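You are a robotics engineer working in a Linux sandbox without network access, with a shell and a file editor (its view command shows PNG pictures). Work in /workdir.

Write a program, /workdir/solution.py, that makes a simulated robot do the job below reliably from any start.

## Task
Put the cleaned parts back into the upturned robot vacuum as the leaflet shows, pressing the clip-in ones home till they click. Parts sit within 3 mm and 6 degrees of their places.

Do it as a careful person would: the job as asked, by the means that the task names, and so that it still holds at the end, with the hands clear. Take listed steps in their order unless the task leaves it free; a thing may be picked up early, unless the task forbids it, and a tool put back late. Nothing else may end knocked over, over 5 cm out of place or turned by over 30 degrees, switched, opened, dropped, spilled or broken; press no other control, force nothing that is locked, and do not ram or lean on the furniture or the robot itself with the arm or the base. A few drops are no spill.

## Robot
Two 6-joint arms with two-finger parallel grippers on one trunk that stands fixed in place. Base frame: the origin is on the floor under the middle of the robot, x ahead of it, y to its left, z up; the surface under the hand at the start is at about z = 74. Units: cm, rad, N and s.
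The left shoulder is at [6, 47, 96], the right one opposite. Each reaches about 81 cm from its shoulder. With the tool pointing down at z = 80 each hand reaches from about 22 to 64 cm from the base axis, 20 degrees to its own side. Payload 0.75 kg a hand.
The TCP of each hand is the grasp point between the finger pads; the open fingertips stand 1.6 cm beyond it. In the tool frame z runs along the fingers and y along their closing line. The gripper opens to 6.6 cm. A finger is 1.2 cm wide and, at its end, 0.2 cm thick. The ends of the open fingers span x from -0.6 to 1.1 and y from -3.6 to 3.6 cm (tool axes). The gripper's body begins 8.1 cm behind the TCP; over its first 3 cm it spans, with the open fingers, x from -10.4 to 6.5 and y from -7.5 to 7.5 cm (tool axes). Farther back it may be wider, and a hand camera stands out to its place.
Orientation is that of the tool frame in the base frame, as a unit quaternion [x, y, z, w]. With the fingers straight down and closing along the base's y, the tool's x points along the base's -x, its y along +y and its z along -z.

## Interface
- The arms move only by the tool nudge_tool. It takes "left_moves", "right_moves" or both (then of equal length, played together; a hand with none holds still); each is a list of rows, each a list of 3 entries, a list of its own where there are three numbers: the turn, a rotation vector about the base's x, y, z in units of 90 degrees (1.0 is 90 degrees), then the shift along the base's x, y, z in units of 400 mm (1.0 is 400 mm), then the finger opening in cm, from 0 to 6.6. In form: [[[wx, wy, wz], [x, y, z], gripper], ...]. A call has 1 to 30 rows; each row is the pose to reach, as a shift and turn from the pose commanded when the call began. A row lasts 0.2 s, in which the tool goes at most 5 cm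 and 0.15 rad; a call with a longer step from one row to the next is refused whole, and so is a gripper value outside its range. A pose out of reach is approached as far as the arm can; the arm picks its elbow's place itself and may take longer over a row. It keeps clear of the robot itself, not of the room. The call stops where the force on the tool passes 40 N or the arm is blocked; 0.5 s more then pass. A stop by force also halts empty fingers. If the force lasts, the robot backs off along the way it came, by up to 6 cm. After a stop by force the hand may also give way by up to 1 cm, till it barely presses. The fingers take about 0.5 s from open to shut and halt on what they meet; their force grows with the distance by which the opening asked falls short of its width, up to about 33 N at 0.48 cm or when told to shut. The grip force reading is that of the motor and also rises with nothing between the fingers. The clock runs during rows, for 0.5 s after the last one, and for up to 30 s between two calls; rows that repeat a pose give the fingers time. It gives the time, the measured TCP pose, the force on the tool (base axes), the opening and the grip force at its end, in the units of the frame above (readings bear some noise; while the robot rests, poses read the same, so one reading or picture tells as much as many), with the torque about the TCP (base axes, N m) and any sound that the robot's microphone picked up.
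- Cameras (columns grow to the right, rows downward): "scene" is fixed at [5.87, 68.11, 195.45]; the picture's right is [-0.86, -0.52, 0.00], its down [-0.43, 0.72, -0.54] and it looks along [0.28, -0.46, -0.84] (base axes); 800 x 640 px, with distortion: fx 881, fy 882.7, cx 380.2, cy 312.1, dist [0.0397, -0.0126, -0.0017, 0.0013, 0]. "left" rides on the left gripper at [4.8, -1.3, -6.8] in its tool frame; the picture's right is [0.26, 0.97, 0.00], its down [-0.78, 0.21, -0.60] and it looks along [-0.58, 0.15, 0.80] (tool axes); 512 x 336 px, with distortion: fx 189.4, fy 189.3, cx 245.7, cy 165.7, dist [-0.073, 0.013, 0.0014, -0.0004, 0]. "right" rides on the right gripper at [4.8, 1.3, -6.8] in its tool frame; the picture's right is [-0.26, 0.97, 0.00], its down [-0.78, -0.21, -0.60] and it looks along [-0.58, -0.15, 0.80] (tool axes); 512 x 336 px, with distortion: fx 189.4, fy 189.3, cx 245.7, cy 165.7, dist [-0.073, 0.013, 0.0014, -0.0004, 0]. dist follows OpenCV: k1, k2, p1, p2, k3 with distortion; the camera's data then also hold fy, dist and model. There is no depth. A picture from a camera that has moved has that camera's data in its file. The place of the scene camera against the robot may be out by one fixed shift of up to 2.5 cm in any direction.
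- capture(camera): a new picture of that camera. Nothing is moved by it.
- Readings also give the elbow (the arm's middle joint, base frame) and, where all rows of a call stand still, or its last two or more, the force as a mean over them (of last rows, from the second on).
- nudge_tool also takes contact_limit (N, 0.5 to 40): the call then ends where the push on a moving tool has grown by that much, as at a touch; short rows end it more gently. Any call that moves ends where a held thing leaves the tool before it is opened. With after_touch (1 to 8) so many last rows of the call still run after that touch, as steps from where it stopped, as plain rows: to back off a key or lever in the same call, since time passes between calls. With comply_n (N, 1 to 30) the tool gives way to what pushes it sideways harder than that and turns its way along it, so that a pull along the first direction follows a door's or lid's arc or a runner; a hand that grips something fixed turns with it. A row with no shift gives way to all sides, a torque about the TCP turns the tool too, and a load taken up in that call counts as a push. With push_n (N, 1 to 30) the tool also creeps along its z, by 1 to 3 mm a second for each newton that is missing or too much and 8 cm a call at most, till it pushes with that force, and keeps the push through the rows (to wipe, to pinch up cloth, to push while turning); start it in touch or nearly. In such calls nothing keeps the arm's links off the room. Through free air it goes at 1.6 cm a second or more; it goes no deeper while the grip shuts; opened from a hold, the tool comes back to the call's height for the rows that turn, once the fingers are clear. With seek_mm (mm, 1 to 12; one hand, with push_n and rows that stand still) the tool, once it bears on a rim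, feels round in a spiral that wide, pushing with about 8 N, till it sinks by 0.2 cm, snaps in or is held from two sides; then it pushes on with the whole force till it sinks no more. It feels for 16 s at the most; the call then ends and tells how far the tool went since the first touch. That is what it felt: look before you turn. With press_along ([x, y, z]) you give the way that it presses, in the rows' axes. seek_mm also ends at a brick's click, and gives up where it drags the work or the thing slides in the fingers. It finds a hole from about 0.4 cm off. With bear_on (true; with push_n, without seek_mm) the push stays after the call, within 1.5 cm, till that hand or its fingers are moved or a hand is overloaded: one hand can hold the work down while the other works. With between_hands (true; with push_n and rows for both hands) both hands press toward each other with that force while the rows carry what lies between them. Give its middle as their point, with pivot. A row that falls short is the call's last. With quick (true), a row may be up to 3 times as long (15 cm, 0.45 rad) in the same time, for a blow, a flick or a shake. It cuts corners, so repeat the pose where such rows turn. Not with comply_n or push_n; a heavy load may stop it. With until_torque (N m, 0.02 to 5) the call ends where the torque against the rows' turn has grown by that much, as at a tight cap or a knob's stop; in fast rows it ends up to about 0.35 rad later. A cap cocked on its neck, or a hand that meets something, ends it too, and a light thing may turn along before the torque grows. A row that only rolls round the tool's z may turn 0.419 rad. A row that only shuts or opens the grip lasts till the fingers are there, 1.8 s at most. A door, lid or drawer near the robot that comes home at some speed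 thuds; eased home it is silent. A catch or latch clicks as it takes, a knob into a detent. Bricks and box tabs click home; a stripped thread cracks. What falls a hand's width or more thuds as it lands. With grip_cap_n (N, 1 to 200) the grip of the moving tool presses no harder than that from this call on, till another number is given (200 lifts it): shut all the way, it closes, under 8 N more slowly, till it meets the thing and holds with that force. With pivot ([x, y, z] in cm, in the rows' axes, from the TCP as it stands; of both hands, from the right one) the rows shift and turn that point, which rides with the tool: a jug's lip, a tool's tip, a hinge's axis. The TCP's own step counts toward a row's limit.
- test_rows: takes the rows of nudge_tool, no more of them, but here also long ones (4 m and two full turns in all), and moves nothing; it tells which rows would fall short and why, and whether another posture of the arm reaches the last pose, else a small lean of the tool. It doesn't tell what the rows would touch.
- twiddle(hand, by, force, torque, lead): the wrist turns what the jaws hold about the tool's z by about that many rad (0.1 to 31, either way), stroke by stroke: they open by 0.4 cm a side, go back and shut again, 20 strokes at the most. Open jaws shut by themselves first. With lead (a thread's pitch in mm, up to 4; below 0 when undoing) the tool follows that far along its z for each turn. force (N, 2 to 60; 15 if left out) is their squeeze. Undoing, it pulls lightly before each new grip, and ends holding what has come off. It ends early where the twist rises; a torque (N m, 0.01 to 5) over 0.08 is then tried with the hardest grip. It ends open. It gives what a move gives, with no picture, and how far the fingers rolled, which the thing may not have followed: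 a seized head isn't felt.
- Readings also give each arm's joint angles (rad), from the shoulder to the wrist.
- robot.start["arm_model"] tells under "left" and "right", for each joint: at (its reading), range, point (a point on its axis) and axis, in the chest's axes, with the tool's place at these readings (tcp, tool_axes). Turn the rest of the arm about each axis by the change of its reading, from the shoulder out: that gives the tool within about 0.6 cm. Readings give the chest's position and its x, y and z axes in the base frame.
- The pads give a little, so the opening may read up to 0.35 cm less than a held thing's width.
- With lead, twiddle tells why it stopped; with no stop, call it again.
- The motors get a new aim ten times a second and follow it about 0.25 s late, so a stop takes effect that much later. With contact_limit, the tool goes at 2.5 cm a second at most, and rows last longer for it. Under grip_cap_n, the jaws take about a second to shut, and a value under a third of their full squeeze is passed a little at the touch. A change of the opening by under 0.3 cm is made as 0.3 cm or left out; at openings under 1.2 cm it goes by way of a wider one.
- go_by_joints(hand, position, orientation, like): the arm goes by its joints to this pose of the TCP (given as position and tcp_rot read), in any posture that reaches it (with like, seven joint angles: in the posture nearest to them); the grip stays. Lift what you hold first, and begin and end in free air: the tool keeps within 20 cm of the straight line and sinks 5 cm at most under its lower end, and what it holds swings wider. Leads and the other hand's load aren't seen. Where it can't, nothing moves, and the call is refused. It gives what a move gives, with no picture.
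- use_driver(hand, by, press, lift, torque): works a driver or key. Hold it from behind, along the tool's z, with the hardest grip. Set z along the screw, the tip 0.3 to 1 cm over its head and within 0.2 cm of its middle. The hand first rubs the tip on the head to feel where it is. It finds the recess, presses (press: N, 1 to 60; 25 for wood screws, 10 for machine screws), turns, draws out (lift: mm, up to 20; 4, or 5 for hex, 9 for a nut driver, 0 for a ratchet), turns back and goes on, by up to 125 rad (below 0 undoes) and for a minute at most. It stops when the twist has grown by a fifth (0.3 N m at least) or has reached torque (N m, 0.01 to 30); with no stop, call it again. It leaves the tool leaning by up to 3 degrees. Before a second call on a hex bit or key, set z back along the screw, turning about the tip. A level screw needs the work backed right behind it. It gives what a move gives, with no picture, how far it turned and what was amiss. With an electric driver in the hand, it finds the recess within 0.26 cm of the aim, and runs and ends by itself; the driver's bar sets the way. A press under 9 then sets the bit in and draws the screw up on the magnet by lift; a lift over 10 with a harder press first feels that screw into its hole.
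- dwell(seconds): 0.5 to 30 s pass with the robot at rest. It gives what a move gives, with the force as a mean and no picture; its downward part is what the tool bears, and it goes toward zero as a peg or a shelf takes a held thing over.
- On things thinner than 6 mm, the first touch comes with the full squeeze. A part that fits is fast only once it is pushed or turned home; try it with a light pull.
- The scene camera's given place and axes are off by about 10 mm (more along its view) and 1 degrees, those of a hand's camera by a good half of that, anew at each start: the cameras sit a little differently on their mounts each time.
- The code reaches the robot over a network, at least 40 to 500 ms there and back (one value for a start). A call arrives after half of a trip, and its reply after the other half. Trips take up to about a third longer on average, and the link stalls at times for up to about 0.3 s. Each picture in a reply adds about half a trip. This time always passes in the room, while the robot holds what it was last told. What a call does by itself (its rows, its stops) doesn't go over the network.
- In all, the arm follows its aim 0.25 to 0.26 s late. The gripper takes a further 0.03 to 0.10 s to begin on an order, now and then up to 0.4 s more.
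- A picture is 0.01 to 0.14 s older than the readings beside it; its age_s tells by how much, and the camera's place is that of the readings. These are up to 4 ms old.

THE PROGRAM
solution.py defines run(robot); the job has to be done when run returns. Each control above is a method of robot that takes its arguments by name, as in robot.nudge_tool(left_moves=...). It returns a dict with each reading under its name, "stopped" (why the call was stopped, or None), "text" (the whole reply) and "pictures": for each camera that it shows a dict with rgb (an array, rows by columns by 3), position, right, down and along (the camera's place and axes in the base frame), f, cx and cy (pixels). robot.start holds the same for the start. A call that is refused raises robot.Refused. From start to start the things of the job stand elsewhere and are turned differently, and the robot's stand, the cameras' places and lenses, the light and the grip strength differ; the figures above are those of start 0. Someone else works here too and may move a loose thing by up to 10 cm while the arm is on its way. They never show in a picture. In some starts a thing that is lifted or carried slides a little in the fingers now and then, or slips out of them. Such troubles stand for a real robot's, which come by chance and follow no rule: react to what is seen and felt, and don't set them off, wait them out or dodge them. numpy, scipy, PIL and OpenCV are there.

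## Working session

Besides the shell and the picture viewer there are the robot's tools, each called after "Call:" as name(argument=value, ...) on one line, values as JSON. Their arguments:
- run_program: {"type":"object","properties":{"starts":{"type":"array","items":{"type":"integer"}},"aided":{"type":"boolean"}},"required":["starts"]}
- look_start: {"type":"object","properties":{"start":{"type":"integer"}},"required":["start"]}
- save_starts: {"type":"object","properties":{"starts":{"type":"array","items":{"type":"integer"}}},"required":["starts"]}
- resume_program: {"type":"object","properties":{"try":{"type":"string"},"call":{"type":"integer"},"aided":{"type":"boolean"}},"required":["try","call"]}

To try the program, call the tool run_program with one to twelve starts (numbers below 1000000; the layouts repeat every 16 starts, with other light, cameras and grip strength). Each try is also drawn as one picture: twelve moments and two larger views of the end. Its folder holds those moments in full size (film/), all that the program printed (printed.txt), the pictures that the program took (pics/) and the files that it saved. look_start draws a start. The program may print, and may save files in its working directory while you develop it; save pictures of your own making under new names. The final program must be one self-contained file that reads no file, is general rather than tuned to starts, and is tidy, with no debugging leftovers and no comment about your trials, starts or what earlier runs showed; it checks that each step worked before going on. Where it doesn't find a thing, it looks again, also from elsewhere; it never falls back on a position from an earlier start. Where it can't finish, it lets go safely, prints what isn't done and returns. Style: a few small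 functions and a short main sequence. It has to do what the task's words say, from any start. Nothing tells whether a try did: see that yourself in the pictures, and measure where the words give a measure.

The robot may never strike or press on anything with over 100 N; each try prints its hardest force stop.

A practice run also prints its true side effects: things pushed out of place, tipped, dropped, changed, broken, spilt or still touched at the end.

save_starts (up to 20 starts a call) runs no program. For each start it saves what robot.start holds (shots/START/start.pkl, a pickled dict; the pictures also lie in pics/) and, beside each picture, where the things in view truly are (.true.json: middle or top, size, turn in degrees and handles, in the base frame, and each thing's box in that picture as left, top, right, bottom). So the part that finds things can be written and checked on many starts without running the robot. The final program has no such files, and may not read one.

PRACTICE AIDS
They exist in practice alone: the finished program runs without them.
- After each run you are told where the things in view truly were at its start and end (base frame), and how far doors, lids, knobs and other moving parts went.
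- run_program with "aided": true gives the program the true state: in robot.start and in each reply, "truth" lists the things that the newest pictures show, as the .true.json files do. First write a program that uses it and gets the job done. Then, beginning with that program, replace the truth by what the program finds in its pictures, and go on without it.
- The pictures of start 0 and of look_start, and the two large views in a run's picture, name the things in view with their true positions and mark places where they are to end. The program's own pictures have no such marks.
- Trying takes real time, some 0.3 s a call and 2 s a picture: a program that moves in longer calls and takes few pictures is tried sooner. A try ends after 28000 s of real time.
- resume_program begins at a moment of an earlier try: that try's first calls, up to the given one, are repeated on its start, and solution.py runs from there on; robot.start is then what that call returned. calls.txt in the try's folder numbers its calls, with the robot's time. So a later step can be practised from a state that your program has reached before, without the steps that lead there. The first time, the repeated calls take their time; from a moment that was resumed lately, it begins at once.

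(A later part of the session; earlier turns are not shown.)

```bash
cd /workdir; ls src dev; wc -l src/*.py; cat dev/build.sh; cat src/a_geometry.py src/d_deck.py
```

```text
dev:
an1.py
an2.py
att.py
ba.py
base0.py
body.pkl
body1.py
build.sh
calib_logs.py
cas.py
crops.py
deckdet.py
depth.py
det.py
det2.py
e1.py
ed.py
episodes.pkl
episodes.py
exp1.py
exp2.py
exp3.py
exp4.py
exp5.py
exp6.py
exp7.py
feas.py
fing.pkl
fitarm.py
fitfing.py
fitfing2.py
fitfing3.py
fitparts.py
fitvac.py
frames.pkl
helds.py
hooks.py
hts.py
inj.py
lab.py
layouts.py
lib.py
names.py
obl.py
pr.sh
q.py
replay.py
resid.py
show.py
slides.py
sm.sh
st1.py
st2.py
st3.py
stand2.pkl
sv1.py
sv2.py
sv3.py
sv4.py
sv5.py
sv6.py
t1.py
t2.py
t_slip.py
tones.py
trace.py
v0.py
vac.pkl

src:
a_geometry.py
b_vision.py
c_robot_model.py
d_deck.py
f_calibrate.py
g_plan.py
h_arm.py
i_find.py
j_handle.py
k_main.py
   98 src/a_geometry.py
  284 src/b_vision.py
   89 src/c_robot_model.py
  186 src/d_deck.py
  103 src/f_calibrate.py
   97 src/g_plan.py
  218 src/h_arm.py
  266 src/i_find.py
  256 src/j_handle.py
  165 src/k_main.py
 1762 total
#!/bin/bash
# build.sh [dev tail files...]
cd /workdir; cat src/[a-z]_*.py "$@" > solution.py; python3 -c "import ast;ast.parse(open('solution.py').read())" && wc -l solution.py
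"""Put the cleaned parts back into the upturned robot vacuum, in the leaflet's order.

Lengths are in cm and poses are 4 x 4 matrices. Everything is found by fitting edge models to the pictures.
"""
import cv2
import numpy as np
from scipy.optimize import least_squares
from scipy.spatial import ConvexHull

X, Y, Z = np.eye(3)


class Trouble(Exception):
    """A step did not work out."""


# ---------------------------------------------------------------- poses

def unit(v):
    return v / (np.linalg.norm(v, axis=-1, keepdims=True) + 1e-12)


def pose(at=(0, 0, 0), turn=np.eye(3)):
    T = np.eye(4)
    T[:3, :3], T[:3, 3] = turn, at
    return T


def twist(x):
    return pose(x[:3], cv2.Rodrigues(np.array(x[3:], float))[0])


def untwist(T):
    R = T[:3, :3]
    sine = np.array([R[2, 1] - R[1, 2], R[0, 2] - R[2, 0], R[1, 0] - R[0, 1]]) / 2
    angle = np.arctan2(np.linalg.norm(sine), (np.trace(R) - 1) / 2)
    return np.r_[T[:3, 3], unit(sine) * angle if angle < 3 else cv2.Rodrigues(R.copy())[0][:, 0]]


def spin(axis, degrees):
    return twist(np.r_[0, 0, 0, np.radians(degrees) * np.asarray(axis)])


def inv(T):
    return pose(-T[:3, :3].T @ T[:3, 3], T[:3, :3].T)


def apply(T, points):
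    return np.asarray(points) @ T[:3, :3].T + T[:3, 3]


def raised(T, height):
    return pose(height * Z) @ T


def turned(T, degrees, pivot=np.zeros(3)):
    """The pose turned about the vertical through a point of its own."""
    return pose(apply(T, pivot)) @ spin(Z, degrees) @ pose(-apply(T, pivot)) @ T


def apart(A, B):
    """Distance and angle (degrees) between two poses."""
    x = untwist(inv(A) @ B)
    return np.linalg.norm(x[:3]), np.degrees(np.linalg.norm(x[3:]))


def heading(T):
    return np.degrees(np.arctan2(T[1, 0], T[0, 0]))


def loose(shift, turn, T=np.eye(4)):
    """Information matrix of a pose T that may be off by so many cm and degrees, along the axes that T is given in."""
    axes = np.kron(np.eye(2), T[:3, :3])
    return axes.T @ np.diag(1 / np.r_[np.broadcast_to(shift, 3), np.radians(np.broadcast_to(turn, 3))] ** 2) @ axes


def hinged(shift, turn, T):
    """Like loose, but the turns are about the origin of the frame that T is given in."""
    lever = np.eye(6)
    lever[:3, 3:] = np.cross(T[:3, 3] @ T[:3, :3], np.eye(3)).T
    return lever.T @ loose(shift, turn, T) @ lever


def lying(T, shift=1.0, turn=8.0):
    """The information matrix for a thing that lies on a level surface of known height."""
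    return loose((shift, shift, 0.15), (0.7, 0.7, turn), T)


def both(half, middle=0.0):
    return middle - half, middle + half


def lattice(xs, ys, zs):
    return np.stack(np.meshgrid(xs, ys, zs, indexing="ij"), -1).reshape(-1, 3).astype(float)


def steps(half, step):
    return np.arange(-half, half + step / 2, step)


# ---------------------------------------------------------------- the vacuum and its parts

TABLE, DECK_HEIGHT, RADIUS = 74.0, 7.0, 15.5
ON_SIDE = pose((-2.7, 0, 1.6)) @ spin(Y, 90)
BAYS = [(both(6.11), both(2.91, 9.28)), (both(7.11), both(1.49, -1.15)), (both(7.11), both(1.49, 2.11)), (both(3.71), both(2.01, -7.01)),
        *((both(1.71, x), both(4.01, 0.48)) for x in (-11.3, 11.3)), *((both(0.37, x), both(1.21, 0.48)) for x in (-8, 8))]


def deck_shape():
    """The upturned vacuum. Its frame lies on the deck, with y toward the dust cassette's bay."""
    s = Shape(0.4)
    for x, y in BAYS:
        s.patch(x, y, 0, HOLLOW)
    s.ring(pose((0, -12.4, 0)), 1.66, 0, 0, MARK, HOLLOW).ring(pose(), 15.15, 0, 0, MARK, PALE)
    s.patch((7, 10.07), (6.2, 10.1), 0, WHITE)
    for k in (-1, 1):
        s.patch(both(0.79, 12.39 * k), both(0.49, -5.9), 0.05, HOLLOW).patch(both(0.685, 3.6 * k), both(0.99, -12.2), 0.05, ANY)
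        s.drum(pose((9.02 * k, -9.69, 0)), 0.27, (0, 0.88), 0.1, ANY, rims=(1,))
    return s


def slab(x, y, z, radius, tone, kind=SOLID):
    return Shape().box(both(x), both(y), (0, z), radius, tone, kind)


def plate_on_plug(plate, plug, tone):
    return slab(*plug, 0.8, 0.05, tone, ROUND).box(both(plate[0]), both(plate[1]), (0.8, 1), 0.05, tone, ROUND)


def window(shape, x, y, z, kind, tone, face=Z):
    """The four edges round an opening."""
    for (a, b), normal in zip([((x[0], y[0]), (x[1], y[0])), ((x[0], y[1]), (x[1], y[1])),
                               ((x[0], y[0]), (x[0], y[1])), ((x[1], y[0]), (x[1], y[1]))], (Y, -Y, X, -X)):
        shape.line((*a, z), (*b, z), face, normal, 0, kind, tone)
    return shape


def roller_shape(tone):
    s = Shape().drum(pose((0, 0, 1.4)) @ spin(Y, 90), 1.31, both(6.23), 0, tone, rims=())
    return s.box((-7, -6.23), both(1.39), (0, 2.8), 0.2, DARK).box((6.23, 7), both(1.39), (0, 2.8), 0.2, DARK)


def guard_shape():
    s = Shape(0.35).box(both(8.5), both(3.8), (0.78, 1.8), 0.04, YELLOW, ROUND)
    s.lumps.clear()
    window(s, both(6.03), both(3.23), 1.8, ROUND, YELLOW).box(both(6.2), both(0.39), (1.4, 2.4), 0.04, YELLOW, ROUND)
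    for k in (-1, 1):
        s.line((-7.3, 3.23 * k, 0.78), (7.3, 3.23 * k, 0.78), -Z, -k * Y, 0, ROUND, YELLOW)
        s.block(both(8.5), both(0.28, 3.52 * k), (0.78, 1.8), 0.04).block(both(0.6, 7.9 * k), both(3.8), (0.78, 1.8), 0.04)
        s.block(both(1.2, 7.23 * k), both(3.8), (1.55, 1.8), 0.04).box(both(0.27, 8 * k), both(1.1), (0, 0.78), 0.03, DARK, ROUND)
    return s


def cassette_shape():
    s = slab(6, 2.8, 4, 0.04, SLATE)
    s.lumps.clear()
    for k in (-1, 1):
        window(s, both(2.82, 2.93 * k), both(2.53), 4, SOLID, ANY)
        s.block(both(6), both(0.135, 2.665 * k), (0, 4), 0.04).block(both(0.125, 5.875 * k), both(2.8), (0, 4), 0.04)
    return s.block(both(0.11), both(2.8), (0, 4), 0.04).block(both(6), both(2.8), (0, 0.25), 0.04)


def wheel_shape():
    axle = pose((0, 0, 2.8)) @ spin(Y, 90)
    s = slab(1.62, 3.91, 3, 0.22, DARK).drum(axle, 2.6, both(0.95), 0.4, DARK)
    return s.ring(axle, 1.71, 0.95, 0, MARK, WHITE).ring(axle, 1.71, -0.95, 0, MARK, WHITE, -1)


def caster_shape():
    barrel = [(k * x, r * np.cos(a), 2.33 + 0.97 * r * np.sin(a)) for x, r in ((0.44, 1.11), (0.91, 0.66)) for k in (-1, 1)
              for a in np.linspace(0, np.pi, 7)]
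    return Shape(0.12).drum(pose(), 1.55, (0, 2.33), 0.05, PALE).facets(np.array(barrel), DARK)


def brush_shape():
    s = Shape(0.15).drum(pose(), 1.09, (0, 1.65), 0.08, ORANGE)
    for k in (-1, 1):
        s.drum(pose((0, 0, 1)) @ spin(Y, 90 * k), 0.24, (1, 2.2), 0.05, ORANGE, rims=(1,))
        a, b, c, d = [(k * x, y, 1.12) for x, y in ((2.2, -0.08), (4.6, -0.45), (4.6, 0.45), (2.2, 0.08))]
        s.line(a, b, Z, -Y, 0, MARK, DARK).line(b, c, Z, k * X, 0, MARK, DARK).line(c, d, Z, Y, 0, MARK, DARK)
        s.block(both(1.2, 3.4 * k), both(0.3), (1, 1.1), 0.03)
    return s


class Grasp:
    """The tool's pose in a part's frame, the part's width there, and how much worse than the best grasp it is.

    A rough grasp is good for turning a part over, but not for putting it in."""

    def __init__(self, tool, width, cost, rough, room):
        self.tool, self.width, self.cost, self.rough = tool, width, cost, rough
        self.opening, self.release = min(WIDE, width + 1.8), min(WIDE, width + room)


def pinches(turns, points, width, cost=0.0, pitches=steps(55, 5), past=None, rest=pose(), room=1.8):
    """Grasps that close along y, turned by turns. The fingertips end at the point's height, or so far past the point."""
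    grasps = []
    for turn, point, pitch in [(t + flip, p, a) for t in turns for flip in (0, 180) for p in points for a in pitches]:
        raised = 0.49 * abs(np.sin(np.radians(pitch))) if past is None else 0
        tool = pose(np.add(point, raised * Z)) @ spin(Z, turn) @ spin(Y, pitch) @ DOWN @ pose((-0.33, 0, (past or 0) - TIP))
        grasps.append(Grasp(inv(rest) @ tool, width, cost + 0.3 * np.hypot(*point[:2]), past is not None, room))
    return grasps


class Kind:
    """A kind of part. Its frame lies in the middle of its underside, as it is to sit in the vacuum.

    usual is the share of its edges that a picture shows as a rule, and blob the patch of it that has its tone."""

    def __init__(self, name, shape, size, tone, usual, grasps, turns=(0, 180), rests=(pose(),), blob=None):
        self.name, self.shape, self.size, self.tone, self.usual = name, shape, np.array(size), tone, usual
        self.grasps, self.turns, self.rests, self.blob = grasps, turns, rests, blob
        self.corners = lattice(*[both(half) for half in (self.size[:2] if blob is None else np.array(blob)) / 2], (0, size[2]))
        for grasp in grasps:    # the camera ought to see the near end of a part in the hand
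            grasp.cost += np.clip(1.5 * (apply(inv(grasp.tool), self.corners)[:, 0].max() - 4.3), 0, 4)

    def doubt(self, rest):
        """The turns that a part may have against its footprint."""
        if self.blob is not None:
            return range(0, 180, 12)
        sides = np.abs(rest[:2, :3]) @ self.size
        return [a + b for a in (-8, 0, 8) for b in range(0, 180 if rest[2, 2] > 0.5 else 360, 90 if np.ptp(sides) < 2.5 else 180)]


def along(offsets, height):
    return [(x, 0, height) for x in offsets]


def filter_grasps():
    return pinches([0], [(0, 0, 0.55)], 4.6) + pinches([90], [(0, 0, 0.55)], 5.2, 0.3)


SLANTS = (-55, -50, -45, 45, 50, 55)
DECK = deck_shape()
CASING = Shape().drum(pose(), RADIUS, (-DECK_HEIGHT, -0.03), 0, ANY)
BATTERY = Kind("battery pack", slab(3.6, 1.9, 2.03, 0.3, BLUE).patch(both(2.53), both(1.22), 2.05, WHITE), (7.2, 3.8, 2), BLUE, 0.8,
               pinches([0], along((0, -1.5, 1.5), 0.95), 3.8))
COVER = Kind("battery cover", plate_on_plug((4.2, 2.5), (3.6, 1.9), DARK), (8.4, 5, 1), DARK, 0.85,
             pinches([0], along((0, -1, 1, -2.5, 2.5), 0.5), 5))
GREEN_ROLLER, RED_ROLLER = (Kind(name + " roller", roller_shape(tone), (14, 2.8, 2.8), tone, 0.7,
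                                 pinches([0], along((0, -3.4, 3.4, -5, 5), 0.9), 2.6, room=0.8))
                            for name, tone in (("green", GREEN), ("red", RED)))
GUARD = Kind("roller guard", guard_shape(), (17, 7.6, 2.4), YELLOW, 0.7, pinches([0], along((0, -4.7, 4.7), 1.5), 0.8))
CASSETTE = Kind("dust cassette", cassette_shape(), (12, 5.6, 4), STEEL, 0.6,
                pinches([0], along((0, -2.4, 2.4, -4, 4), 2.4), 5.6) + pinches([90], [(0, 0, 2.7)], 0.25, 0.5, steps(45, 5))
                + pinches([0], lattice(both(3.6), both(2.66), [3.3]), 0.25, 0, SLANTS, past=1)
                + pinches([90], lattice(both(5.87), both(0.5), [3.3]), 0.25, 0, SLANTS, past=1), turns=(0,))
FOAM = Kind("foam filter", slab(2.6, 2.3, 1.3, 0.08, DARK), (5.2, 4.6, 1.3), DARK, 0.85, filter_grasps())
PLEATED = Kind("pleated filter", window(slab(2.6, 2.3, 1.4, 0.05, TEAL), both(2.31), both(2), 1.4, MARK, TEAL), (5.2, 4.6, 1.4), TEAL, 0.65,
               filter_grasps())
LID = Kind("cassette lid", plate_on_plug((6, 2.8), (5.6, 2.4), STEEL), (12, 5.6, 1), STEEL, 0.75,
           pinches([0], along((0, -2.4, 2.4, -4, 4), 0.5), 5.6))
BRUSH = Kind("side brush", brush_shape(), (9.2, 2.2, 1.7), ORANGE, 0.75, pinches([0, -25, 25], [(0, 0, 0.5)], 2.2), blob=(2.2, 2.2))
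CASTER = Kind("swivel caster", caster_shape(), (3.1, 3.1, 3.4), DARK, 0.68, pinches(range(0, 180, 30), [(0, 0, 1.2)], 3.1), blob=(2, 2))
WHEEL = Kind("wheel unit", wheel_shape(), (3.2, 7.8, 5.4), DARK, 0.8,
             pinches([90], [(0, 0, 3.4)], 1.9) + pinches([0], [(0, 0, 3.88)], 5, 0.5, steps(70, 5), past=0.4)
             + pinches([90], [(0, 0, 1.1)], 5.3, rest=ON_SIDE), rests=(pose(), ON_SIDE))


class Step:
    """One of the leaflet's steps: the part, and where its underside is to sit on the deck (or in another part).

    It meets the rim of its bay so far above that seat, and is let go so far above it. Walls hide what lies in the bay."""

    def __init__(self, kind, seat, rim, release, bay=None, clips=True, within=None):
        self.kind, self.seat, self.rim, self.release, self.clips, self.within = kind, pose(seat), rim, release, clips, within
        self.walls = Shape()
        for k in (-1, 1) if bay else ():
            self.walls.block(both(5, k * (bay[0] + 5)), both(15), (-3, rim - 0.03))
            self.walls.block(both(15), both(5, k * (bay[1] + 5)), (-3, rim - 0.03))


STEPS = [Step(BATTERY, (0, -7.01, -2.8), 2.8, 2.0, (3.71, 2.01), clips=False),
         Step(COVER, (0, -7.01, -0.6), 0.6, 0.25, (3.71, 2.01)),
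         Step(GREEN_ROLLER, (0, 2.11, -2.2), 2.2, 1.45, (7.11, 1.49), clips=False),
         Step(RED_ROLLER, (0, -1.15, -2.2), 2.2, 1.45, (7.11, 1.49), clips=False),
         Step(GUARD, (0, 0.48, -0.8), 0.8, 0.2, (8.37, 1.21)),
         Step(CASSETTE, (0, 9.28, -3.5), 3.5, 1.3, (6.11, 2.91)),
         Step(FOAM, (2.93, 0, 0.25), 3.75, 3.33, clips=False, within=CASSETTE),
         Step(PLEATED, (2.93, 0, 1.55), 2.45, 2.03, clips=False, within=CASSETTE),
         Step(LID, (0, 0, 3.3), 0.7, 0.35, within=CASSETTE),
         Step(CASTER, (0, -12.4, -1.5), 1.5, 0.45, (1.66, 1.66)),
         *(Step(WHEEL, (x, 0.48, -3), 3, 0.3, (1.71, 4.01)) for x in (11.3, -11.3)),
         *(Step(BRUSH, (x, -9.69, 0), 0.88, 0.25) for x in (9.02, -9.02))]
```

```bash
cd /workdir; cat src/j_handle.py
```

```text
# ---------------------------------------------------------------- handling a part

PADS = pose((0.3, 0, 1.2))      # where the fingers pinch, in the tool's frame


class Load:
    """A part in a hand: its pose in the tool's frame."""

    def __init__(self, arm, part, grasp):
        self.arm, self.part, self.grasp, self.origin = arm, part, grasp, part.place
        off = untwist(inv(arm.tool) @ part.place @ grasp.tool)
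        self.held = twist(off * [1, 0, 1, 1, 1, 1]) @ inv(grasp.tool)
        self.shape = part.kind.shape
        if part.kind is FOAM:
            self.shape = slab(*np.where(np.abs(self.held[1, :2]) > 0.7, arm.width + 0.05, FOAM.size[:2]) / 2, FOAM.size[2], 0.08, DARK)
        self.quality, arm.least_width = 0.0, 0.5 * grasp.width - 0.07
        part.lose()

    @property
    def place(self):
        return self.arm.tool @ self.held

    @property
    def points(self):
        return apply(self.held, lattice(*[(-0.5, 0.5)] * 2, (0, 1)) * self.part.kind.size)

    @property
    def tipped(self):
        return apart(self.held @ self.grasp.tool, pose())[1] > 11

    def tool_for(self, place):
        return place @ inv(self.held)

    def fit(self, picture, hiders, shift, turn, slip=pose()):
        held = slip @ inv(PADS) @ self.held
        return picture.fit(self.shape, self.arm.tool @ PADS @ held, hinged(shift, turn, held), hiders, (6, 4, 3, 2))

    def check(self, picture, hiders=(), margin=0.05):
        """Refit the part in the hand. It is taken as slid or tipped between the pads only if that fits much better, and about as well."""
        usual, first, down = self.part.kind.usual, not self.quality, -self.arm.tool[2, :3] * [1, 0, 1]
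        best = still = self.fit(picture, hiders, *(((0.1, 0.03, 0.12), (0.6, 1.2, 0.6)) if first else (0.015, 0.15)))

        def merit(fit):
            return fit.quality if fit is still else fit.quality - margin * usual - max(self.quality - fit.quality, 0)

        for tip in (0, -9, 9, -18, 18):
            slips = [pose(shift) @ spin(Y, tip) for shift in (0 * down, 0.55 * down, tip / 40 * X, -tip / 40 * X)[:4 if tip else 2]]
            best = max([best, *(self.fit(picture, hiders, (0.25, 0.005, 0.25), (0.05, 5, 0.05), slip) for slip in slips)], key=merit)
            if best.quality > 0.8 * usual:
                break
        if best.quality > 0.45 * usual and (first or best is not still):
            self.held, self.quality = inv(self.arm.tool) @ best.place, self.quality or min(best.quality, 0.9 * usual)
        return best


def find_again(bench, picture, part):
    """Refit a part in a close picture. False if it isn't about where it was."""
    kind, hiders = part.kind, bench.casing + bench.hiders(picture, part)
    info = resting(part.place) if part.on_table else loose(0.3, 3)
    turns = range(-90, 90, 10) if kind is CASTER and part.place[2, 2] > 0.99 else (-5, 0, 5)
    fit = picture.search(kind.shape, part.place, info, 0.9, turns, hiders, 6)
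    if fit.quality > 0.55 * kind.usual:
        part.place = fit.place
    return fit.quality > 0.55 * kind.usual


def find_deck_again(bench, picture, step):
    """Refit the vacuum, which may slide on the table, and the cassette if the step is about that."""
    held = [(bench.load.shape, bench.load.place, 0.1)] if bench.load else []
    hiders = held + [(shape, T, 0.25 * (shape is not WHEEL.shape)) for shape, T, _ in bench.hiders(picture)]
    level = pose((*bench.deck[:2, 3], TABLE + DECK_HEIGHT)) @ spin(Z, heading(bench.deck))
    fit = picture.fit(DECK, level, loose((0.2, 0.2, 0.1), (0.3, 0.3, 0.5)), hiders, (8, 5, 3, 2))
    for span, poor, gain in ((3, 0.6, 0.08), (6, 0.45, 0.25)):
        other = picture.search(DECK, level, lying(level), span, steps(3 * span, 3), hiders) if fit.quality < poor else fit
        fit = other if other.quality > fit.quality + gain else fit
    if fit.quality > 0.45 and fit.amount > 30:
        for part in bench.parts:
            if part.seated:
                part.place = fit.place @ inv(bench.deck) @ part.place
        bench.deck = fit.place
    if step.within:
        holder = bench.holder(step)
        info = loose((0.05, 0.05, 0.05), (0.2, 0.2, 0.4))
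        holder.place = picture.fit(holder.kind.shape, holder.place, info, bench.casing + bench.hiders(picture, holder) + held, (4, 3, 2)).place
    return fit


def pick(bench, side, part, grasp):
    """Take a part into the hand. False if it no longer lies as the grasp was planned for."""
    arm, planned = bench.use(side), part.place
    arm.opening = WIDE
    arm.travel(raised(planned @ grasp.tool, 3.5 + part.kind.size[2] / 2))
    if not find_again(bench, arm.look(), part):
        part.lose()
        return False
    if apart(planned, part.place)[0] > 1.2 or apart(planned, part.place)[1] > 8:
        return False
    goal, arm.opening = part.place @ grasp.tool, grasp.opening
    tips = finger_points(grasp.opening)[:8]
    over = apply(part.place, part.kind.corners)[:, 2].max() - apply(goal, tips)[:, 2].min()
    arm.approach(raised(goal, np.clip(over, 0, 2.5) + 0.3), tips, 0.22)
    if arm.lower(goal) > (0.65 if part.kind is CASSETTE else 0.3):
        raise Trouble(f"the fingers met something above the {part.kind.name}")
    arm.grip(0, 7, grip_cap_n=12 if part.kind is FOAM else 200)
    bench.load = Load(arm, part, grasp)
    arm.slide(raised(arm.tool, 3))
    picture = arm.look()
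    bench.load.check(picture, bench.hiders(picture))
    return True


def let_go(bench):
    """Open the fingers and lift them off. The part stays where it is."""
    load, arm, bench.load = bench.load, bench.load.arm, None
    load.part.place, arm.least_width = load.place, None
    arm.grip(load.grasp.release, 4)
    arm.slide(raised(arm.tool, 2), 1.0)
    arm.opening = WIDE
    arm.slide(raised(arm.tool, 2.5))


def put_down(bench, place):
    """Set the part down. If it has tipped in the fingers, it is set on its edge and left to settle."""
    load, arm = bench.load, bench.load.arm

    def tool_at(height):
        level = load.tool_for(place)
        tool = place @ load.grasp.tool if load.tipped else level
        return raised(tool, height + apply(level, load.points)[:, 2].min() - apply(tool, load.points)[:, 2].min())

    arm.travel(tool_at(3), load.points)
    load.check(arm.look())
    arm.approach(tool_at(0.5), load.points, 0.3)
    if arm.lower(tool_at(-0.2), load.held[:3, 3]) > 1.2 and place is not load.origin:
        raise Trouble(f"something is in the way of the {load.part.kind.name}")
    let_go(bench)
    load.part.place = place


def insert(bench, step, turn):
    """Lower the part into its bay and let go. If it lands on the rim, lift it, look and aim anew."""
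    load, arm, underside = bench.load, bench.load.arm, step.kind.corners[::2]

    def tool_at(height, aside=np.zeros(3)):
        return load.tool_for(pose(height * Z + aside) @ bench.seat(step) @ spin(Z, turn))

    def look(margin):
        picture = arm.look()
        load.check(picture, [(step.walls, bench.seat(step), 0.0)] + bench.hiders(picture), margin)
        find_deck_again(bench, picture, step)

    arm.travel(tool_at(step.rim + 2.5), load.points)
    for attempt in range(4):
        look(0.05)
        if load.tipped:
            raise Trouble(f"the {step.kind.name} has tipped in the fingers")
        aside = 0.03 * attempt * RANDOM.normal(size=3) * [1, 1, 0]
        arm.approach(tool_at(step.rim + 0.3, aside), apply(load.held, underside), 0.075)
        tips = apply(inv(load.held), finger_points(arm.width)[:8])[:, 2].min()
        release = max(step.release, min(step.rim + 0.1 - tips, step.rim - 0.25))
        arm.lower(tool_at(release, aside), load.held[:3, 3])
        look(0.17)
        if apply(inv(bench.seat(step)) @ load.place, underside)[:, 2].max() < max((release + step.rim) / 2 + 0.04, step.rim - 0.6):
            return let_go(bench)
        arm.slide(raised(arm.tool, 2.7), 1.0)
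    raise Trouble(f"the {step.kind.name} does not go into its place")


def touch_pose(bench, point, part=None):
    """The arm and the pose with which shut fingers best press down on a point."""
    choices, obstacles = [], bench.obstacles(part)[int(HULL.room(apply(inv(bench.deck), point)) < 0):]
    tip = lattice((-0.16, 0.82), (-0.19, 0.19), [TIP])
    for side in SHOULDER:
        way = point - SHOULDER[side]
        for pitch, turn in [(pitch, turn) for pitch in np.arange(0, 56, 3) for turn in (0, 90, -90)]:
            T = spin(Z, np.degrees(np.arctan2(way[1], way[0]))) @ spin(Y, -pitch) @ DOWN @ spin(Z, turn)
            corners = apply(T, tip)
            T = pose(point - corners[corners[:, 2] < corners[:, 2].min() + 0.1].mean(0)) @ T
            cost = strain(side, T) + (pitch / 25) ** 2 + 0.5 * bench.arms[side].parked
            if part and part.kind is CASSETTE:      # across its thin dividing wall
                cost -= 8 * abs(T[:3, 0] @ part.place[:3, 0])
            choices.append((cost + crowding(raised(T, 0.3)[None], [0], obstacles)[0], side, T))
    cost, side, T = min(choices, key=lambda choice: choice[0])
    if not np.isfinite(cost):
        raise Trouble("no fingertip reaches the place to press")
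    return side, T


def touch(bench, point, part, clear, depth=0.8):
    """Bring shut fingers down on a point from so high. Gives the arm, the fingertip and how high it found the point."""
    side, goal = touch_pose(bench, point, part)
    arm, tip = bench.use(side), apply(inv(goal), point)
    arm.opening = 0
    arm.travel(raised(goal, clear))
    arm.approach(raised(goal, 0.6), [tip], 0.12)
    return arm, tip, arm.lower(raised(goal, -depth), tip) - depth


def press(bench, step, part):
    """Feel how high a part lies at its bay, and press it home. Tells whether it is there."""
    part.place, force = bench.seat(step, part.place), 0
    arm, tip, height = touch(bench, part.top, part, step.rim + 2)
    most = (34 if step.clips else 14 * (height > 0.3)) * (-0.6 < height < max(0.5, step.rim - 0.8))
    while not bench.clicked and force < 1.6 * most and np.linalg.norm(arm.force) < most:
        force = force + 3.5 if arm.lean(-3.5 * Z) else np.inf
    height = min(height, (apply(arm.tool, tip) - part.top)[2])
    if 0 < force < np.inf:
        arm.lean(force * Z)
    arm.slide(raised(arm.tool, 2.5 + max(0, step.rim - part.kind.size[2])), 1.0)
    if height < -0.6 and not force:
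        part.lose()
        raise Trouble(f"the {part.kind.name} is not in its bay")
    return bench.clicked if step.clips else height < 0.35


def stroke(arm, shifts):
    """Move a fingertip that bears lightly on a part through these shifts, and lift it off."""
    arm.send([pose(shift) @ forward(arm.side, arm.aim) for shift in shifts], push_n=5, press_along=[0, 0, -1])
    arm.slide(raised(arm.tool, 5), 1.0)


def drag(bench, part, by):
    """Draw a part over the table with a fingertip on its top, as far as the wrist allows."""
    arm, _, _ = touch(bench, part.top, part, 3)
    by = by * next((share for share in (1, 0.8, 0.6, 0.4) if np.isfinite(strain(arm.side, pose(share * by) @ arm.tool))), 0.3)
    stroke(arm, np.linspace(0 * by, by, 2 + 2 * int(np.linalg.norm(by))))
    part.place = pose(by) @ part.place
    part.lose()


def rub(bench, step, part):
    """Work a part that can't be gripped toward its bay and round about there, so that it drops in."""
    way = (bench.seat(step) - part.place)[:3, 3] * [1, 1, 0]
    by = unit(way) * min(np.linalg.norm(way), 3)
    arm, _, _ = touch(bench, part.top, part, 3)
    stroke(arm, [by * min(1, k / 6) + min(k / 8, 1.1, (19 - k) / 2) * spin(Z, 45 * k)[:3, 0] for k in range(20)])
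    part.place, part.at_bay = pose(by) @ part.place, np.linalg.norm(way) < 3
    if not part.at_bay:
        part.lose()


def pull_vacuum(bench, step):
    """Hook a fingertip into the right wheel's bay, and draw the vacuum a little way toward that arm."""
    arm, tip, _ = touch(bench, apply(bench.deck, (11.2, -1.5, -1.5)), None, 4, 0)
    way = unit((SHOULDER[arm.side] - apply(arm.tool, tip)) * [1, 1, 0])
    find_deck_again(bench, arm.look(), step)
    before = (bench.home, bench.deck)
    for _ in range(14):
        if any(apart(place, bench.deck)[0] > 2.8 or apart(place, bench.deck)[1] > 15 for place in before):
            break
        arm.shift(0.8 * way, 2)
        find_deck_again(bench, arm.look(), step)
    arm.shift(-1.5 * way, 2)
    arm.slide(raised(arm.tool, 4.5), 1.0)
```

```bash
cd /workdir; cat src/k_main.py
```

```text
# ---------------------------------------------------------------- the job

def resting_spots(bench, part):
    """Places where a part can be put down to be taken another way or by the other hand; none out by the leaflet."""
    kind, room = part.kind, np.hypot(*part.kind.size[:2]) / 2 + 1
    spots = lattice(np.arange(20, bench.deck[0, 3] + 13, 3.9), steps(78, 3.9), [TABLE])
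    spots = spots[(bench.inset(spots) > room - 2) & (STAND.room(spots + 7 * Z) > room) & (bench.room(spots + 0.9 * Z, part) > room + 0.5)]
    places = [pose(spot) @ spin(Z, turn) @ rest for spot in spots[::1 + len(spots) // 70] for turn in range(0, 360, 30) for rest in kind.rests]
    if kind is WHEEL:
        places += [bench.deck @ pose((x, -6.4, 0)) @ spin(Z, turn) for x in (-8.3, 8.3) for turn in (90, 270)]
    return places


def goals_of(bench, step, seat=None):
    return [raised((bench.seat(step) if seat is None else seat) @ spin(Z, turn), step.release) for turn in step.kind.turns]


def choose_route(bench, step, part, shunned):
    """The hand and grasp for the next move, where it takes the part, and its turn if that is into the bay."""
    goals = goals_of(bench, step)
    route = plan_route(step.kind, part.place, goals, resting_spots(bench, part), bench.obstacles(part), shunned)
    if route:
        side, grasp, place = route[0]
        return side, grasp, place, next((turn for turn, goal in zip(step.kind.turns, goals) if goal is place), None)


def choose_drag(bench, step, part):
    """The shift over the table that best brings a part within reach and clear of its neighbours."""
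    shifts = np.array([far * spin(Z, turn)[:3, 0] for far in (4, 7, 10, 13) for turn in range(0, 360, 20)])
    body = apply(part.place, lattice(*[np.linspace(-0.5, 0.5, 5)] * 2, (0, 1)) * part.kind.size) * [1, 1, 0] + (TABLE + 0.9) * Z
    room = bench.room(body + shifts[:, None, None] * np.linspace(0, 1, 6)[:, None, None], part).min(-1)
    cost = reach_costs(part.kind, [pose(shift) @ part.place for shift in shifts])
    cost = (cost + reach_costs(part.kind, goals_of(bench, step)).min(0).clip(max=8)).min(1)
    cost += 0.15 * np.linalg.norm(shifts, axis=1) + (3 - room[:, -1]).clip(0) + 20 * (min(room[0, 0], 0.8) - room.min(1)).clip(0)
    cost += (8 - STAND.room(part.top + shifts + 4 * Z)).clip(0)
    cost[bench.inset(part.top + shifts) < 1] = np.inf
    if not np.isfinite(cost.min()):
        raise Trouble(f"no way was found to bring the {part.kind.name} to its place")
    return shifts[cost.argmin()]


def far_off(bench):
    """Whether the cassette's bay lies at the very end of the arms' reach."""
    seat = next(bench.seat(step) for step in STEPS if step.kind is CASSETTE)
    return max(reach_costs(step.kind, goals_of(bench, step, seat @ step.seat)).min() for step in STEPS if step.within) > 1.7


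def lies_in_bay(bench, step, part):
    """Look how a part lies that was let go at its bay: level in it, on its rim or with one side down."""
    kind, side = step.kind, next(arm.side for arm in bench.arms.values() if not arm.parked)
    picture, = photograph(bench, side, [apply(bench.seat(step), step.rim * Z)], 17) or [bench.use(side).look()]
    find_deck_again(bench, picture, step)
    seat = bench.seat(step, part.place)
    starts = [seat, raised(seat, step.rim / 2), raised(seat, step.rim), part.place]
    for way, share in [(way, share) for way in (X, -X, Y, -Y) for share in (0.5, 1)]:
        half = np.abs(way) @ kind.corners[-1]
        tilt = min(np.degrees(np.arctan(share * step.rim / half / 2)), 25)
        starts.append(seat @ pose(0.4 * way + (step.rim - half * np.sin(np.radians(tilt))) * Z) @ spin(np.cross(way, Z), tilt))
    hiders = [(step.walls, seat, 0.0)] + bench.hiders(picture, part)
    fits = [picture.fit(kind.shape, start, loose(0.25, 2.5), hiders, (8, 5, 3, 2)) for start in starts]
    fits.append(picture.search(kind.shape, raised(seat, step.rim), loose(0.25, 2.5), 3, steps(24, 6), hiders))
    for fit in fits:
        fit.quality *= not lidless(kind, fit.place, picture)
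    fit = max(fits, key=lambda fit: fit.quality * min(1, fit.amount / 25) + 0.06 * (fit is fits[0]) - 0.06 * (fit is fits[-1]))
    part.place = fit.place
    if fit.quality < 0.5 * kind.usual:
        part.lose()
        return False
    return (apply(inv(seat) @ fit.place, kind.corners) - kind.corners)[:, 2].max() < 0.6


def free_hands(bench, step):
    """Put back what is still held after trouble. What has slipped out over its bay may lie in it."""
    load = bench.load
    if load and load.arm.least_width is not None:
        put_down(bench, load.origin)
    elif load:
        part, bench.load = load.part, None
        part.place, part.at_bay = load.place, np.linalg.norm((load.place - bench.seat(step))[:2, 3]) < max(2, 0.3 * part.kind.size[0])
        if not part.at_bay:
            part.lose()


def take_up(bench, step, part, shunned):
    """Get the part into a hand. Gives the move that it was taken for, or None if it is to be looked at again."""
    for _ in range(3):
        move = choose_route(bench, step, part, shunned)
        if move is None:
            return drag(bench, part, choose_drag(bench, step, part)) if part.on_table else rub(bench, step, part)
        shunned.append(move[:2])
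        if pick(bench, move[0], part, move[1]):
            return move
        shunned.pop()
        if part.place is None:
            return None


def bring(bench, step, part, shunned):
    """Move the part once: into its bay, or to where it can be taken better."""
    locate(bench, part)
    move = take_up(bench, step, part, shunned)
    if move is not None and move[3] is None:
        put_down(bench, move[2])
        shunned.pop()
    elif move is not None:
        insert(bench, step, move[3])
        part.at_bay = True


def send_home(bench, step, part):
    part.at_bay = False
    for _ in range(2):
        if press(bench, step, part):
            return
        if not lies_in_bay(bench, step, part):
            raise Trouble(f"the {part.kind.name} lies askew")
    print(f"the {part.kind.name} lies in its place, but was not felt to go home")


def do_step(bench, step):
    part = next(part for part in bench.parts if part.kind is step.kind and not part.seated)
    shunned, troubles = [], 0
    for arm in bench.arms.values():
        arm.clicked = False
    if step.kind is CASSETTE and far_off(bench):
        pull_vacuum(bench, step)
    for _ in range(26):
        try:
            free_hands(bench, step)
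            if part.at_bay:
                send_home(bench, step, part)
                part.seated = True
                return
            bring(bench, step, part, shunned)
        except Trouble as trouble:
            print(trouble)
            troubles += 1
            if troubles > 7:
                break
    raise Trouble(f"the {step.kind.name} could not be brought to its place")


def leave(bench, step):
    """Put down what a hand still holds, and take both hands away."""
    for action in (lambda: free_hands(bench, step), lambda: bench.load and let_go(bench), *(arm.park for arm in bench.arms.values())):
        try:
            action()
        except Trouble as trouble:
            print(trouble)


def run(robot):
    bench, left = Bench([Arm(robot, side) for side in SHOULDER]), list(STEPS)
    try:
        bench.deck = bench.home = calibrate(bench.arms.values())
        survey(bench)
        bench.mark_bounds()
        while left:
            do_step(bench, left[0])
            left.pop(0)
    except Trouble as trouble:
        print(f"Stopped: {trouble}. Not done: {', '.join(step.kind.name for step in left)}.")
    leave(bench, (left or STEPS)[0])
```

```bash
cd /workdir; cat src/i_find.py
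```

```text
# ---------------------------------------------------------------- finding the parts

CELL = 0.3


class Part:
    """A part and where it lies; None while that is not known."""

    def __init__(self, kind):
        self.kind, self.place, self.last_seen = kind, None, None
        self.at_bay = self.seated = False

    def lose(self):
        self.last_seen, self.place = self.place[:3, 3], None

    @property
    def on_table(self):
        return self.place is not None and self.place[2, 3] < TABLE + 2.5

    @property
    def top(self):
        """A point in the middle of the side that is up."""
        size = self.kind.size
        return apply(self.place, size * Z) if self.place[2, 2] > 0.7 else apply(self.place, size * Z / 3) + size[0] / 2 * Z


class Bench:
    """What is known of the table: the vacuum, the parts, and the lines round all that lay on it at first."""

    def __init__(self, arms):
        self.arms, self.deck, self.home = {arm.side: arm for arm in arms}, None, None
        self.parts, self.load, self.bounds, self.surveys = [Part(step.kind) for step in STEPS], None, None, 0

    def use(self, side):
        """Hand over to this arm, with the other one out of its way."""
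        for arm in self.arms.values():
            if arm.side != side:
                arm.park()
        return self.arms[side]

    def holder(self, step):
        return next((part for part in self.parts if part.kind is step.within), None)

    def seat(self, step, like=None):
        """Where a step's part is to sit; of the two ways round, the one that is more like the given pose."""
        seat = (self.holder(step).place if step.within else self.deck) @ step.seat
        return seat if like is None or like[:3, 0] @ seat[:3, 0] > 0 or len(step.kind.turns) == 1 else seat @ spin(Z, 180)

    def obstacles(self, *but):
        return [(HULL, self.deck)] + [(part.kind.shape, part.place) for part in self.parts if part.place is not None and part not in but]

    def room(self, points, *but):
        return np.min([shape.room(apply(inv(place), points)) for shape, place in self.obstacles(*but)], axis=0)

    def hiders(self, picture, *but):
        return [(shape, T, 0.0) for shape, T in self.obstacles(*but)[1:] if np.linalg.norm(T[:3, 3] - picture.place[:3, 3]) < 50]

    def mark_bounds(self):
        shapes = [(CASING, self.deck), *self.obstacles()[1:]]
        self.bounds = ConvexHull(np.vstack([apply(place, shape.rows[:, :3])[:, :2] for shape, place in shapes])).equations

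    def inset(self, points):
        """How far the table surely reaches all round these points."""
        return -(points[..., :2] @ self.bounds[:, :2].T + self.bounds[:, 2]).max(-1)

    def ground(self, point):
        """The height of the table or the deck under a point."""
        return TABLE + DECK_HEIGHT * (np.linalg.norm(point[:2] - self.deck[:2, 3]) < RADIUS + 0.8)

    @property
    def clicked(self):
        """Whether a click has been heard during the present step."""
        return any(arm.clicked for arm in self.arms.values())

    @property
    def casing(self):
        return [(CASING, self.deck, 0.0)]


def resting(place, shift=1.0, turn=8.0):
    """The information matrix for a loose part: level on the table, but maybe propped up on the vacuum."""
    return lying(place, shift, turn) if place[2, 3] < TABLE + 2.5 else loose((shift, shift, 0.4), (5, 5, turn), place)


def top_view(pictures, points, hiders):
    """For each picture, which of these points it shows from above, their colours, and how much they count."""
    for picture in pictures:
        steep = unit(picture.place[:3, 3] - points)[:, 2]
        near = np.flatnonzero(steep > 0.6)
        seen, px = picture.shows(points[near], hiders)
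        x, y = np.round(px[seen]).astype(int).T
        yield near[seen], picture.rgb[y, x], np.float32(steep[near[seen]] ** 6)


def tone_map(views, tone, grid):
    like, total = np.zeros((2, grid.size // 3))
    for cells, rgb, weight in views:
        like[cells] += likeness(rgb, TONES[tone], 1.3)[0] * weight
        total[cells] += weight
    return np.float32(like / (total + 1e-6)).reshape(grid.shape[:2])


def footprint(size, turn):
    """A template that asks for a rectangle's tone within it and against that tone around it."""
    line = steps(np.ceil((np.hypot(*size) / 2 + 1.5) / CELL) * CELL, CELL)
    out = (np.abs(apply(spin(Z, -turn), lattice(line, line, [0]))[:, :2]) - np.array(size) / 2).max(1).reshape(len(line), -1)
    inner, ring = out < 0, (out > 0.5) & (out < 1.4)
    return np.float32(inner / inner.sum() - ring / ring.sum())


def candidates(kind, rest, tones, grid, count):
    """Places where the map of the kind's tone looks most like its footprint."""
    size = np.abs(rest[:2, :3]) @ kind.size if kind.blob is None else kind.blob
    turns = np.arange(0, 180, 12)
    scores = np.array([cv2.filter2D(tones, -1, footprint(size, turn), borderType=cv2.BORDER_REPLICATE) for turn in turns])
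    best = scores.max(0)
    for _ in range(count):
        at = np.unravel_index(best.argmax(), best.shape)
        if best[at] < 0.08:
            return
        yield pose(grid[at]) @ spin(Z, turns[scores[:, at[0], at[1]].argmax()]) @ rest
        best[np.linalg.norm(grid - grid[at], axis=-1) < max(size) / 2 + 1] = 0


def good_views(kind, place, pictures, hiders):
    """The pictures that show most of a part, the best first."""
    points = apply(place, lattice(*[np.linspace(-0.5, 0.5, 3)] * 2, (0.5, 1)) * kind.size)
    shares = [picture.shows(points, hiders)[0].mean() for picture in pictures]
    worth = [share ** 2 * unit(p.place[:3, 3] - place[:3, 3])[2] / np.linalg.norm(p.place[:3, 3] - place[:3, 3])
             for p, share in zip(pictures, shares)]
    return [pictures[k] for k in np.argsort(worth)[::-1] if shares[k] > 0.6 and worth[k] > 0.4 * max(worth)][:3]


def blueness(place, pictures):
    """How blue the floor of one half of the cassette looks. That of the half for the filters bears a white label."""
    points, shades = apply(place, lattice(steps(2, 0.5) + 2.93, steps(1.5, 0.5), [0.3])), [0.5]
    for picture in pictures:
        seen, px = picture.shows(points, [(CASSETTE.shape, place, 0.0)])
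        shades += list(likeness(picture.sample(px[None])[0], TONES[STEEL], 1.3)[0][seen])
    return np.mean(shades)


def examine(kind, place, pictures, hiders, span=0.6, turns=(0,)):
    """Fit a part in the picture that shows it best, and judge that fit by the others too. None if none shows it."""
    views = good_views(kind, place, pictures, hiders)
    if not views:
        return None
    fit = views[0].search(kind.shape, place, resting(place), span, turns, hiders)
    fits = [fit] + [picture.fit(kind.shape, fit.place, lying(fit.place, 0.25, 2), hiders, (4, 3, 2)) for picture in views[1:]]
    fit.quality = sum(f.quality * f.amount for f in fits) / (sum(f.amount for f in fits) + 1e-6) / kind.usual
    if kind is CASSETTE and blueness(fit.place, views) > blueness(fit.place @ spin(Z, 180), views):
        fit.place = fit.place @ spin(Z, 180)
    return fit


def overlap(kind, place, other):
    points = apply(inv(other.place) @ place, lattice(*[(-0.3, 0, 0.3)] * 2, [0.5]) * kind.size)
    return np.any(np.all(np.abs(points - other.kind.size * Z / 2) < other.kind.size / 2 + [0, 0, 1], axis=1))


def lidless(kind, place, picture):
    """Whether a fit of the lid is in truth the open cassette, which has the same outline but no plain top."""
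    seen, px = picture.shows(apply(place, lattice(*[steps(0.35, 0.1)] * 2, [1]) * kind.size))
    shades = picture.sample(px[None])[0][seen].mean(1)
    return kind is LID and seen.any() and shades.std() > 0.22 * shades.mean()


def stands_out(bench, kind, place, picture):
    """Whether a fit on the deck rests there and covers some of the plain deck, so that it isn't just a dark bay."""
    points = apply(place, lattice(*[np.linspace(-0.4, 0.4, 5)] * 2, (0.2, 0.8)) * kind.size)
    eye, local = (apply(inv(bench.deck), p) for p in (picture.place[:3, 3], points))
    behind = eye + (local - eye) * eye[2] / (eye[2] - local[:, 2:])
    plain = np.all([(np.abs(behind[:, :2] - np.mean(bay, 1)) > np.ptp(bay, axis=1) / 2 + 0.3).any(1) for bay in BAYS], axis=0)
    seen, px = picture.shows(points[plain])
    covered = likeness(picture.sample(px[None])[0], TONES[DARK], 1.3)[0][seen] if seen.any() else np.zeros(1)
    if kind.tone != DARK:
        return not lidless(kind, place, picture)
    return local[:, 2].min() < 2.2 and plain.mean() > 0.3 and covered.mean() > 0.6


def sightings(bench, kinds, pictures, ground):
    """Fits for parts of these kinds that lie on the table, or on the deck if that is the ground."""
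    eyes, views = np.array([picture.place[:2, 3] for picture in pictures]), {}
    xs, ys = (np.arange(low - 24, high + 30, CELL) for low, high in zip(eyes.min(0), eyes.max(0)))
    grid = lattice(xs, ys, [ground]).reshape(len(xs), len(ys), 3)
    for kind, rest in [(kind, rest) for kind in kinds for rest in kind.rests]:
        height = round(np.abs(rest[2, :3]) @ kind.size - 0.3)
        if height not in views:
            views[height] = list(top_view(pictures, grid.reshape(-1, 3) + height * Z, bench.casing))
        for place in candidates(kind, rest, tone_map(views[height], kind.tone, grid), grid, 8 if kind.tone == DARK else 4):
            span, turns = (1.2, kind.doubt(rest)) if ground == TABLE else (3.5, range(0, 180 if rest[2, 2] > 0.5 else 360, 7))
            fit = examine(kind, place, pictures, bench.casing, span, turns)
            if fit is not None and fit.quality > 0.65 and bench.ground(fit.place[:3, 3]) == ground:
                if ground == TABLE or stands_out(bench, kind, fit.place, good_views(kind, place, pictures, bench.casing)[0]):
                    yield fit, kind


def take_stock(bench, pictures):
    """Bring the loose parts' places up to date, and look for those whose place isn't known."""
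    for part in bench.parts:
        if part.on_table:
            fit = examine(part.kind, part.place, pictures, bench.casing + bench.hiders(pictures[0], part))
            if fit is not None and fit.quality > 0.55:
                part.place = fit.place
            elif fit is not None:
                part.lose()
    missing = [part for part in bench.parts if part.place is None]
    fallen = {part.kind for part in missing if part.last_seen is not None and part.last_seen[2] > TABLE + 3}
    found = [*sightings(bench, {part.kind for part in missing}, pictures, TABLE), *sightings(bench, fallen, pictures, TABLE + DECK_HEIGHT)]
    for fit, kind in sorted(found, key=lambda pair: -pair[0].quality):
        wanted = [part for part in missing if part.kind is kind and part.place is None]
        if wanted and not any(overlap(kind, fit.place, other) for other in bench.parts if other.place is not None):
            wanted[0].place = fit.place
    return found


def photograph(bench, side, targets, distance):
    """Pictures of these points, from above."""
    arm, pictures = bench.use(side), []
    arm.opening = WIDE
    for target in targets:
        choices = [arm.facing(target, distance + more, 0, pitch) for more in (0, 7) for pitch in (5, 15, 25, 35, 45, -10, -25)]
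        choices = [T for T in choices if strain(side, T) < 6 and STAND.room(apply(T, np.r_[BODY, finger_points(WIDE)])).min() > 2]
        if choices:
            arm.travel(choices[0])
            pictures.append(arm.look())
    return pictures


def survey(bench):
    """Look over the whole table on both sides of the vacuum; each later time from closer by and from other places."""
    pictures, again = [], bench.surveys > 0
    middle = bench.deck[:3, 3] - DECK_HEIGHT * Z + again * 3 * NOISE[bench.surveys] * [1, 1, 0]
    around = [(x, y) for k, y in enumerate((52, 36, 21)) for x in (-15, 2, 19)[::1 - 2 * (k % 2)]] + [(-19, 5)]
    for side in SHOULDER:
        pictures += photograph(bench, side, [middle + (x, -MIRROR[side] * y, 0) for x, y in around], 25 if again else 30)
    bench.surveys += 1
    take_stock(bench, pictures)


def nearer_side(point):
    return "left" if point[1] > 0 else "right"


def look_around(bench, point, offsets, distance):
    pictures = photograph(bench, nearer_side(point), np.array(offsets) + (*point[:2], bench.ground(point)), distance)
    if pictures:
        take_stock(bench, pictures)


def locate(bench, part):
    """Look where a part lies now. What has gone from its place is sought close by, and this part then all over the table."""
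    if part.on_table:
        look_around(bench, part.place[:3, 3], [(0, 0, 0)], 22)
    for other in bench.parts:
        for offsets in ([(0, 0, 0)], [(6, 8, 0), (6, -8, 0), (-7, 0, 0)]):
            if other.place is None and other.last_seen is not None:
                look_around(bench, other.last_seen, offsets, 26)
        if other is not part:
            other.last_seen = None
    if part.place is None:
        survey(bench)
    if part.place is None:
        raise Trouble(f"the {part.kind.name} was not found")
```

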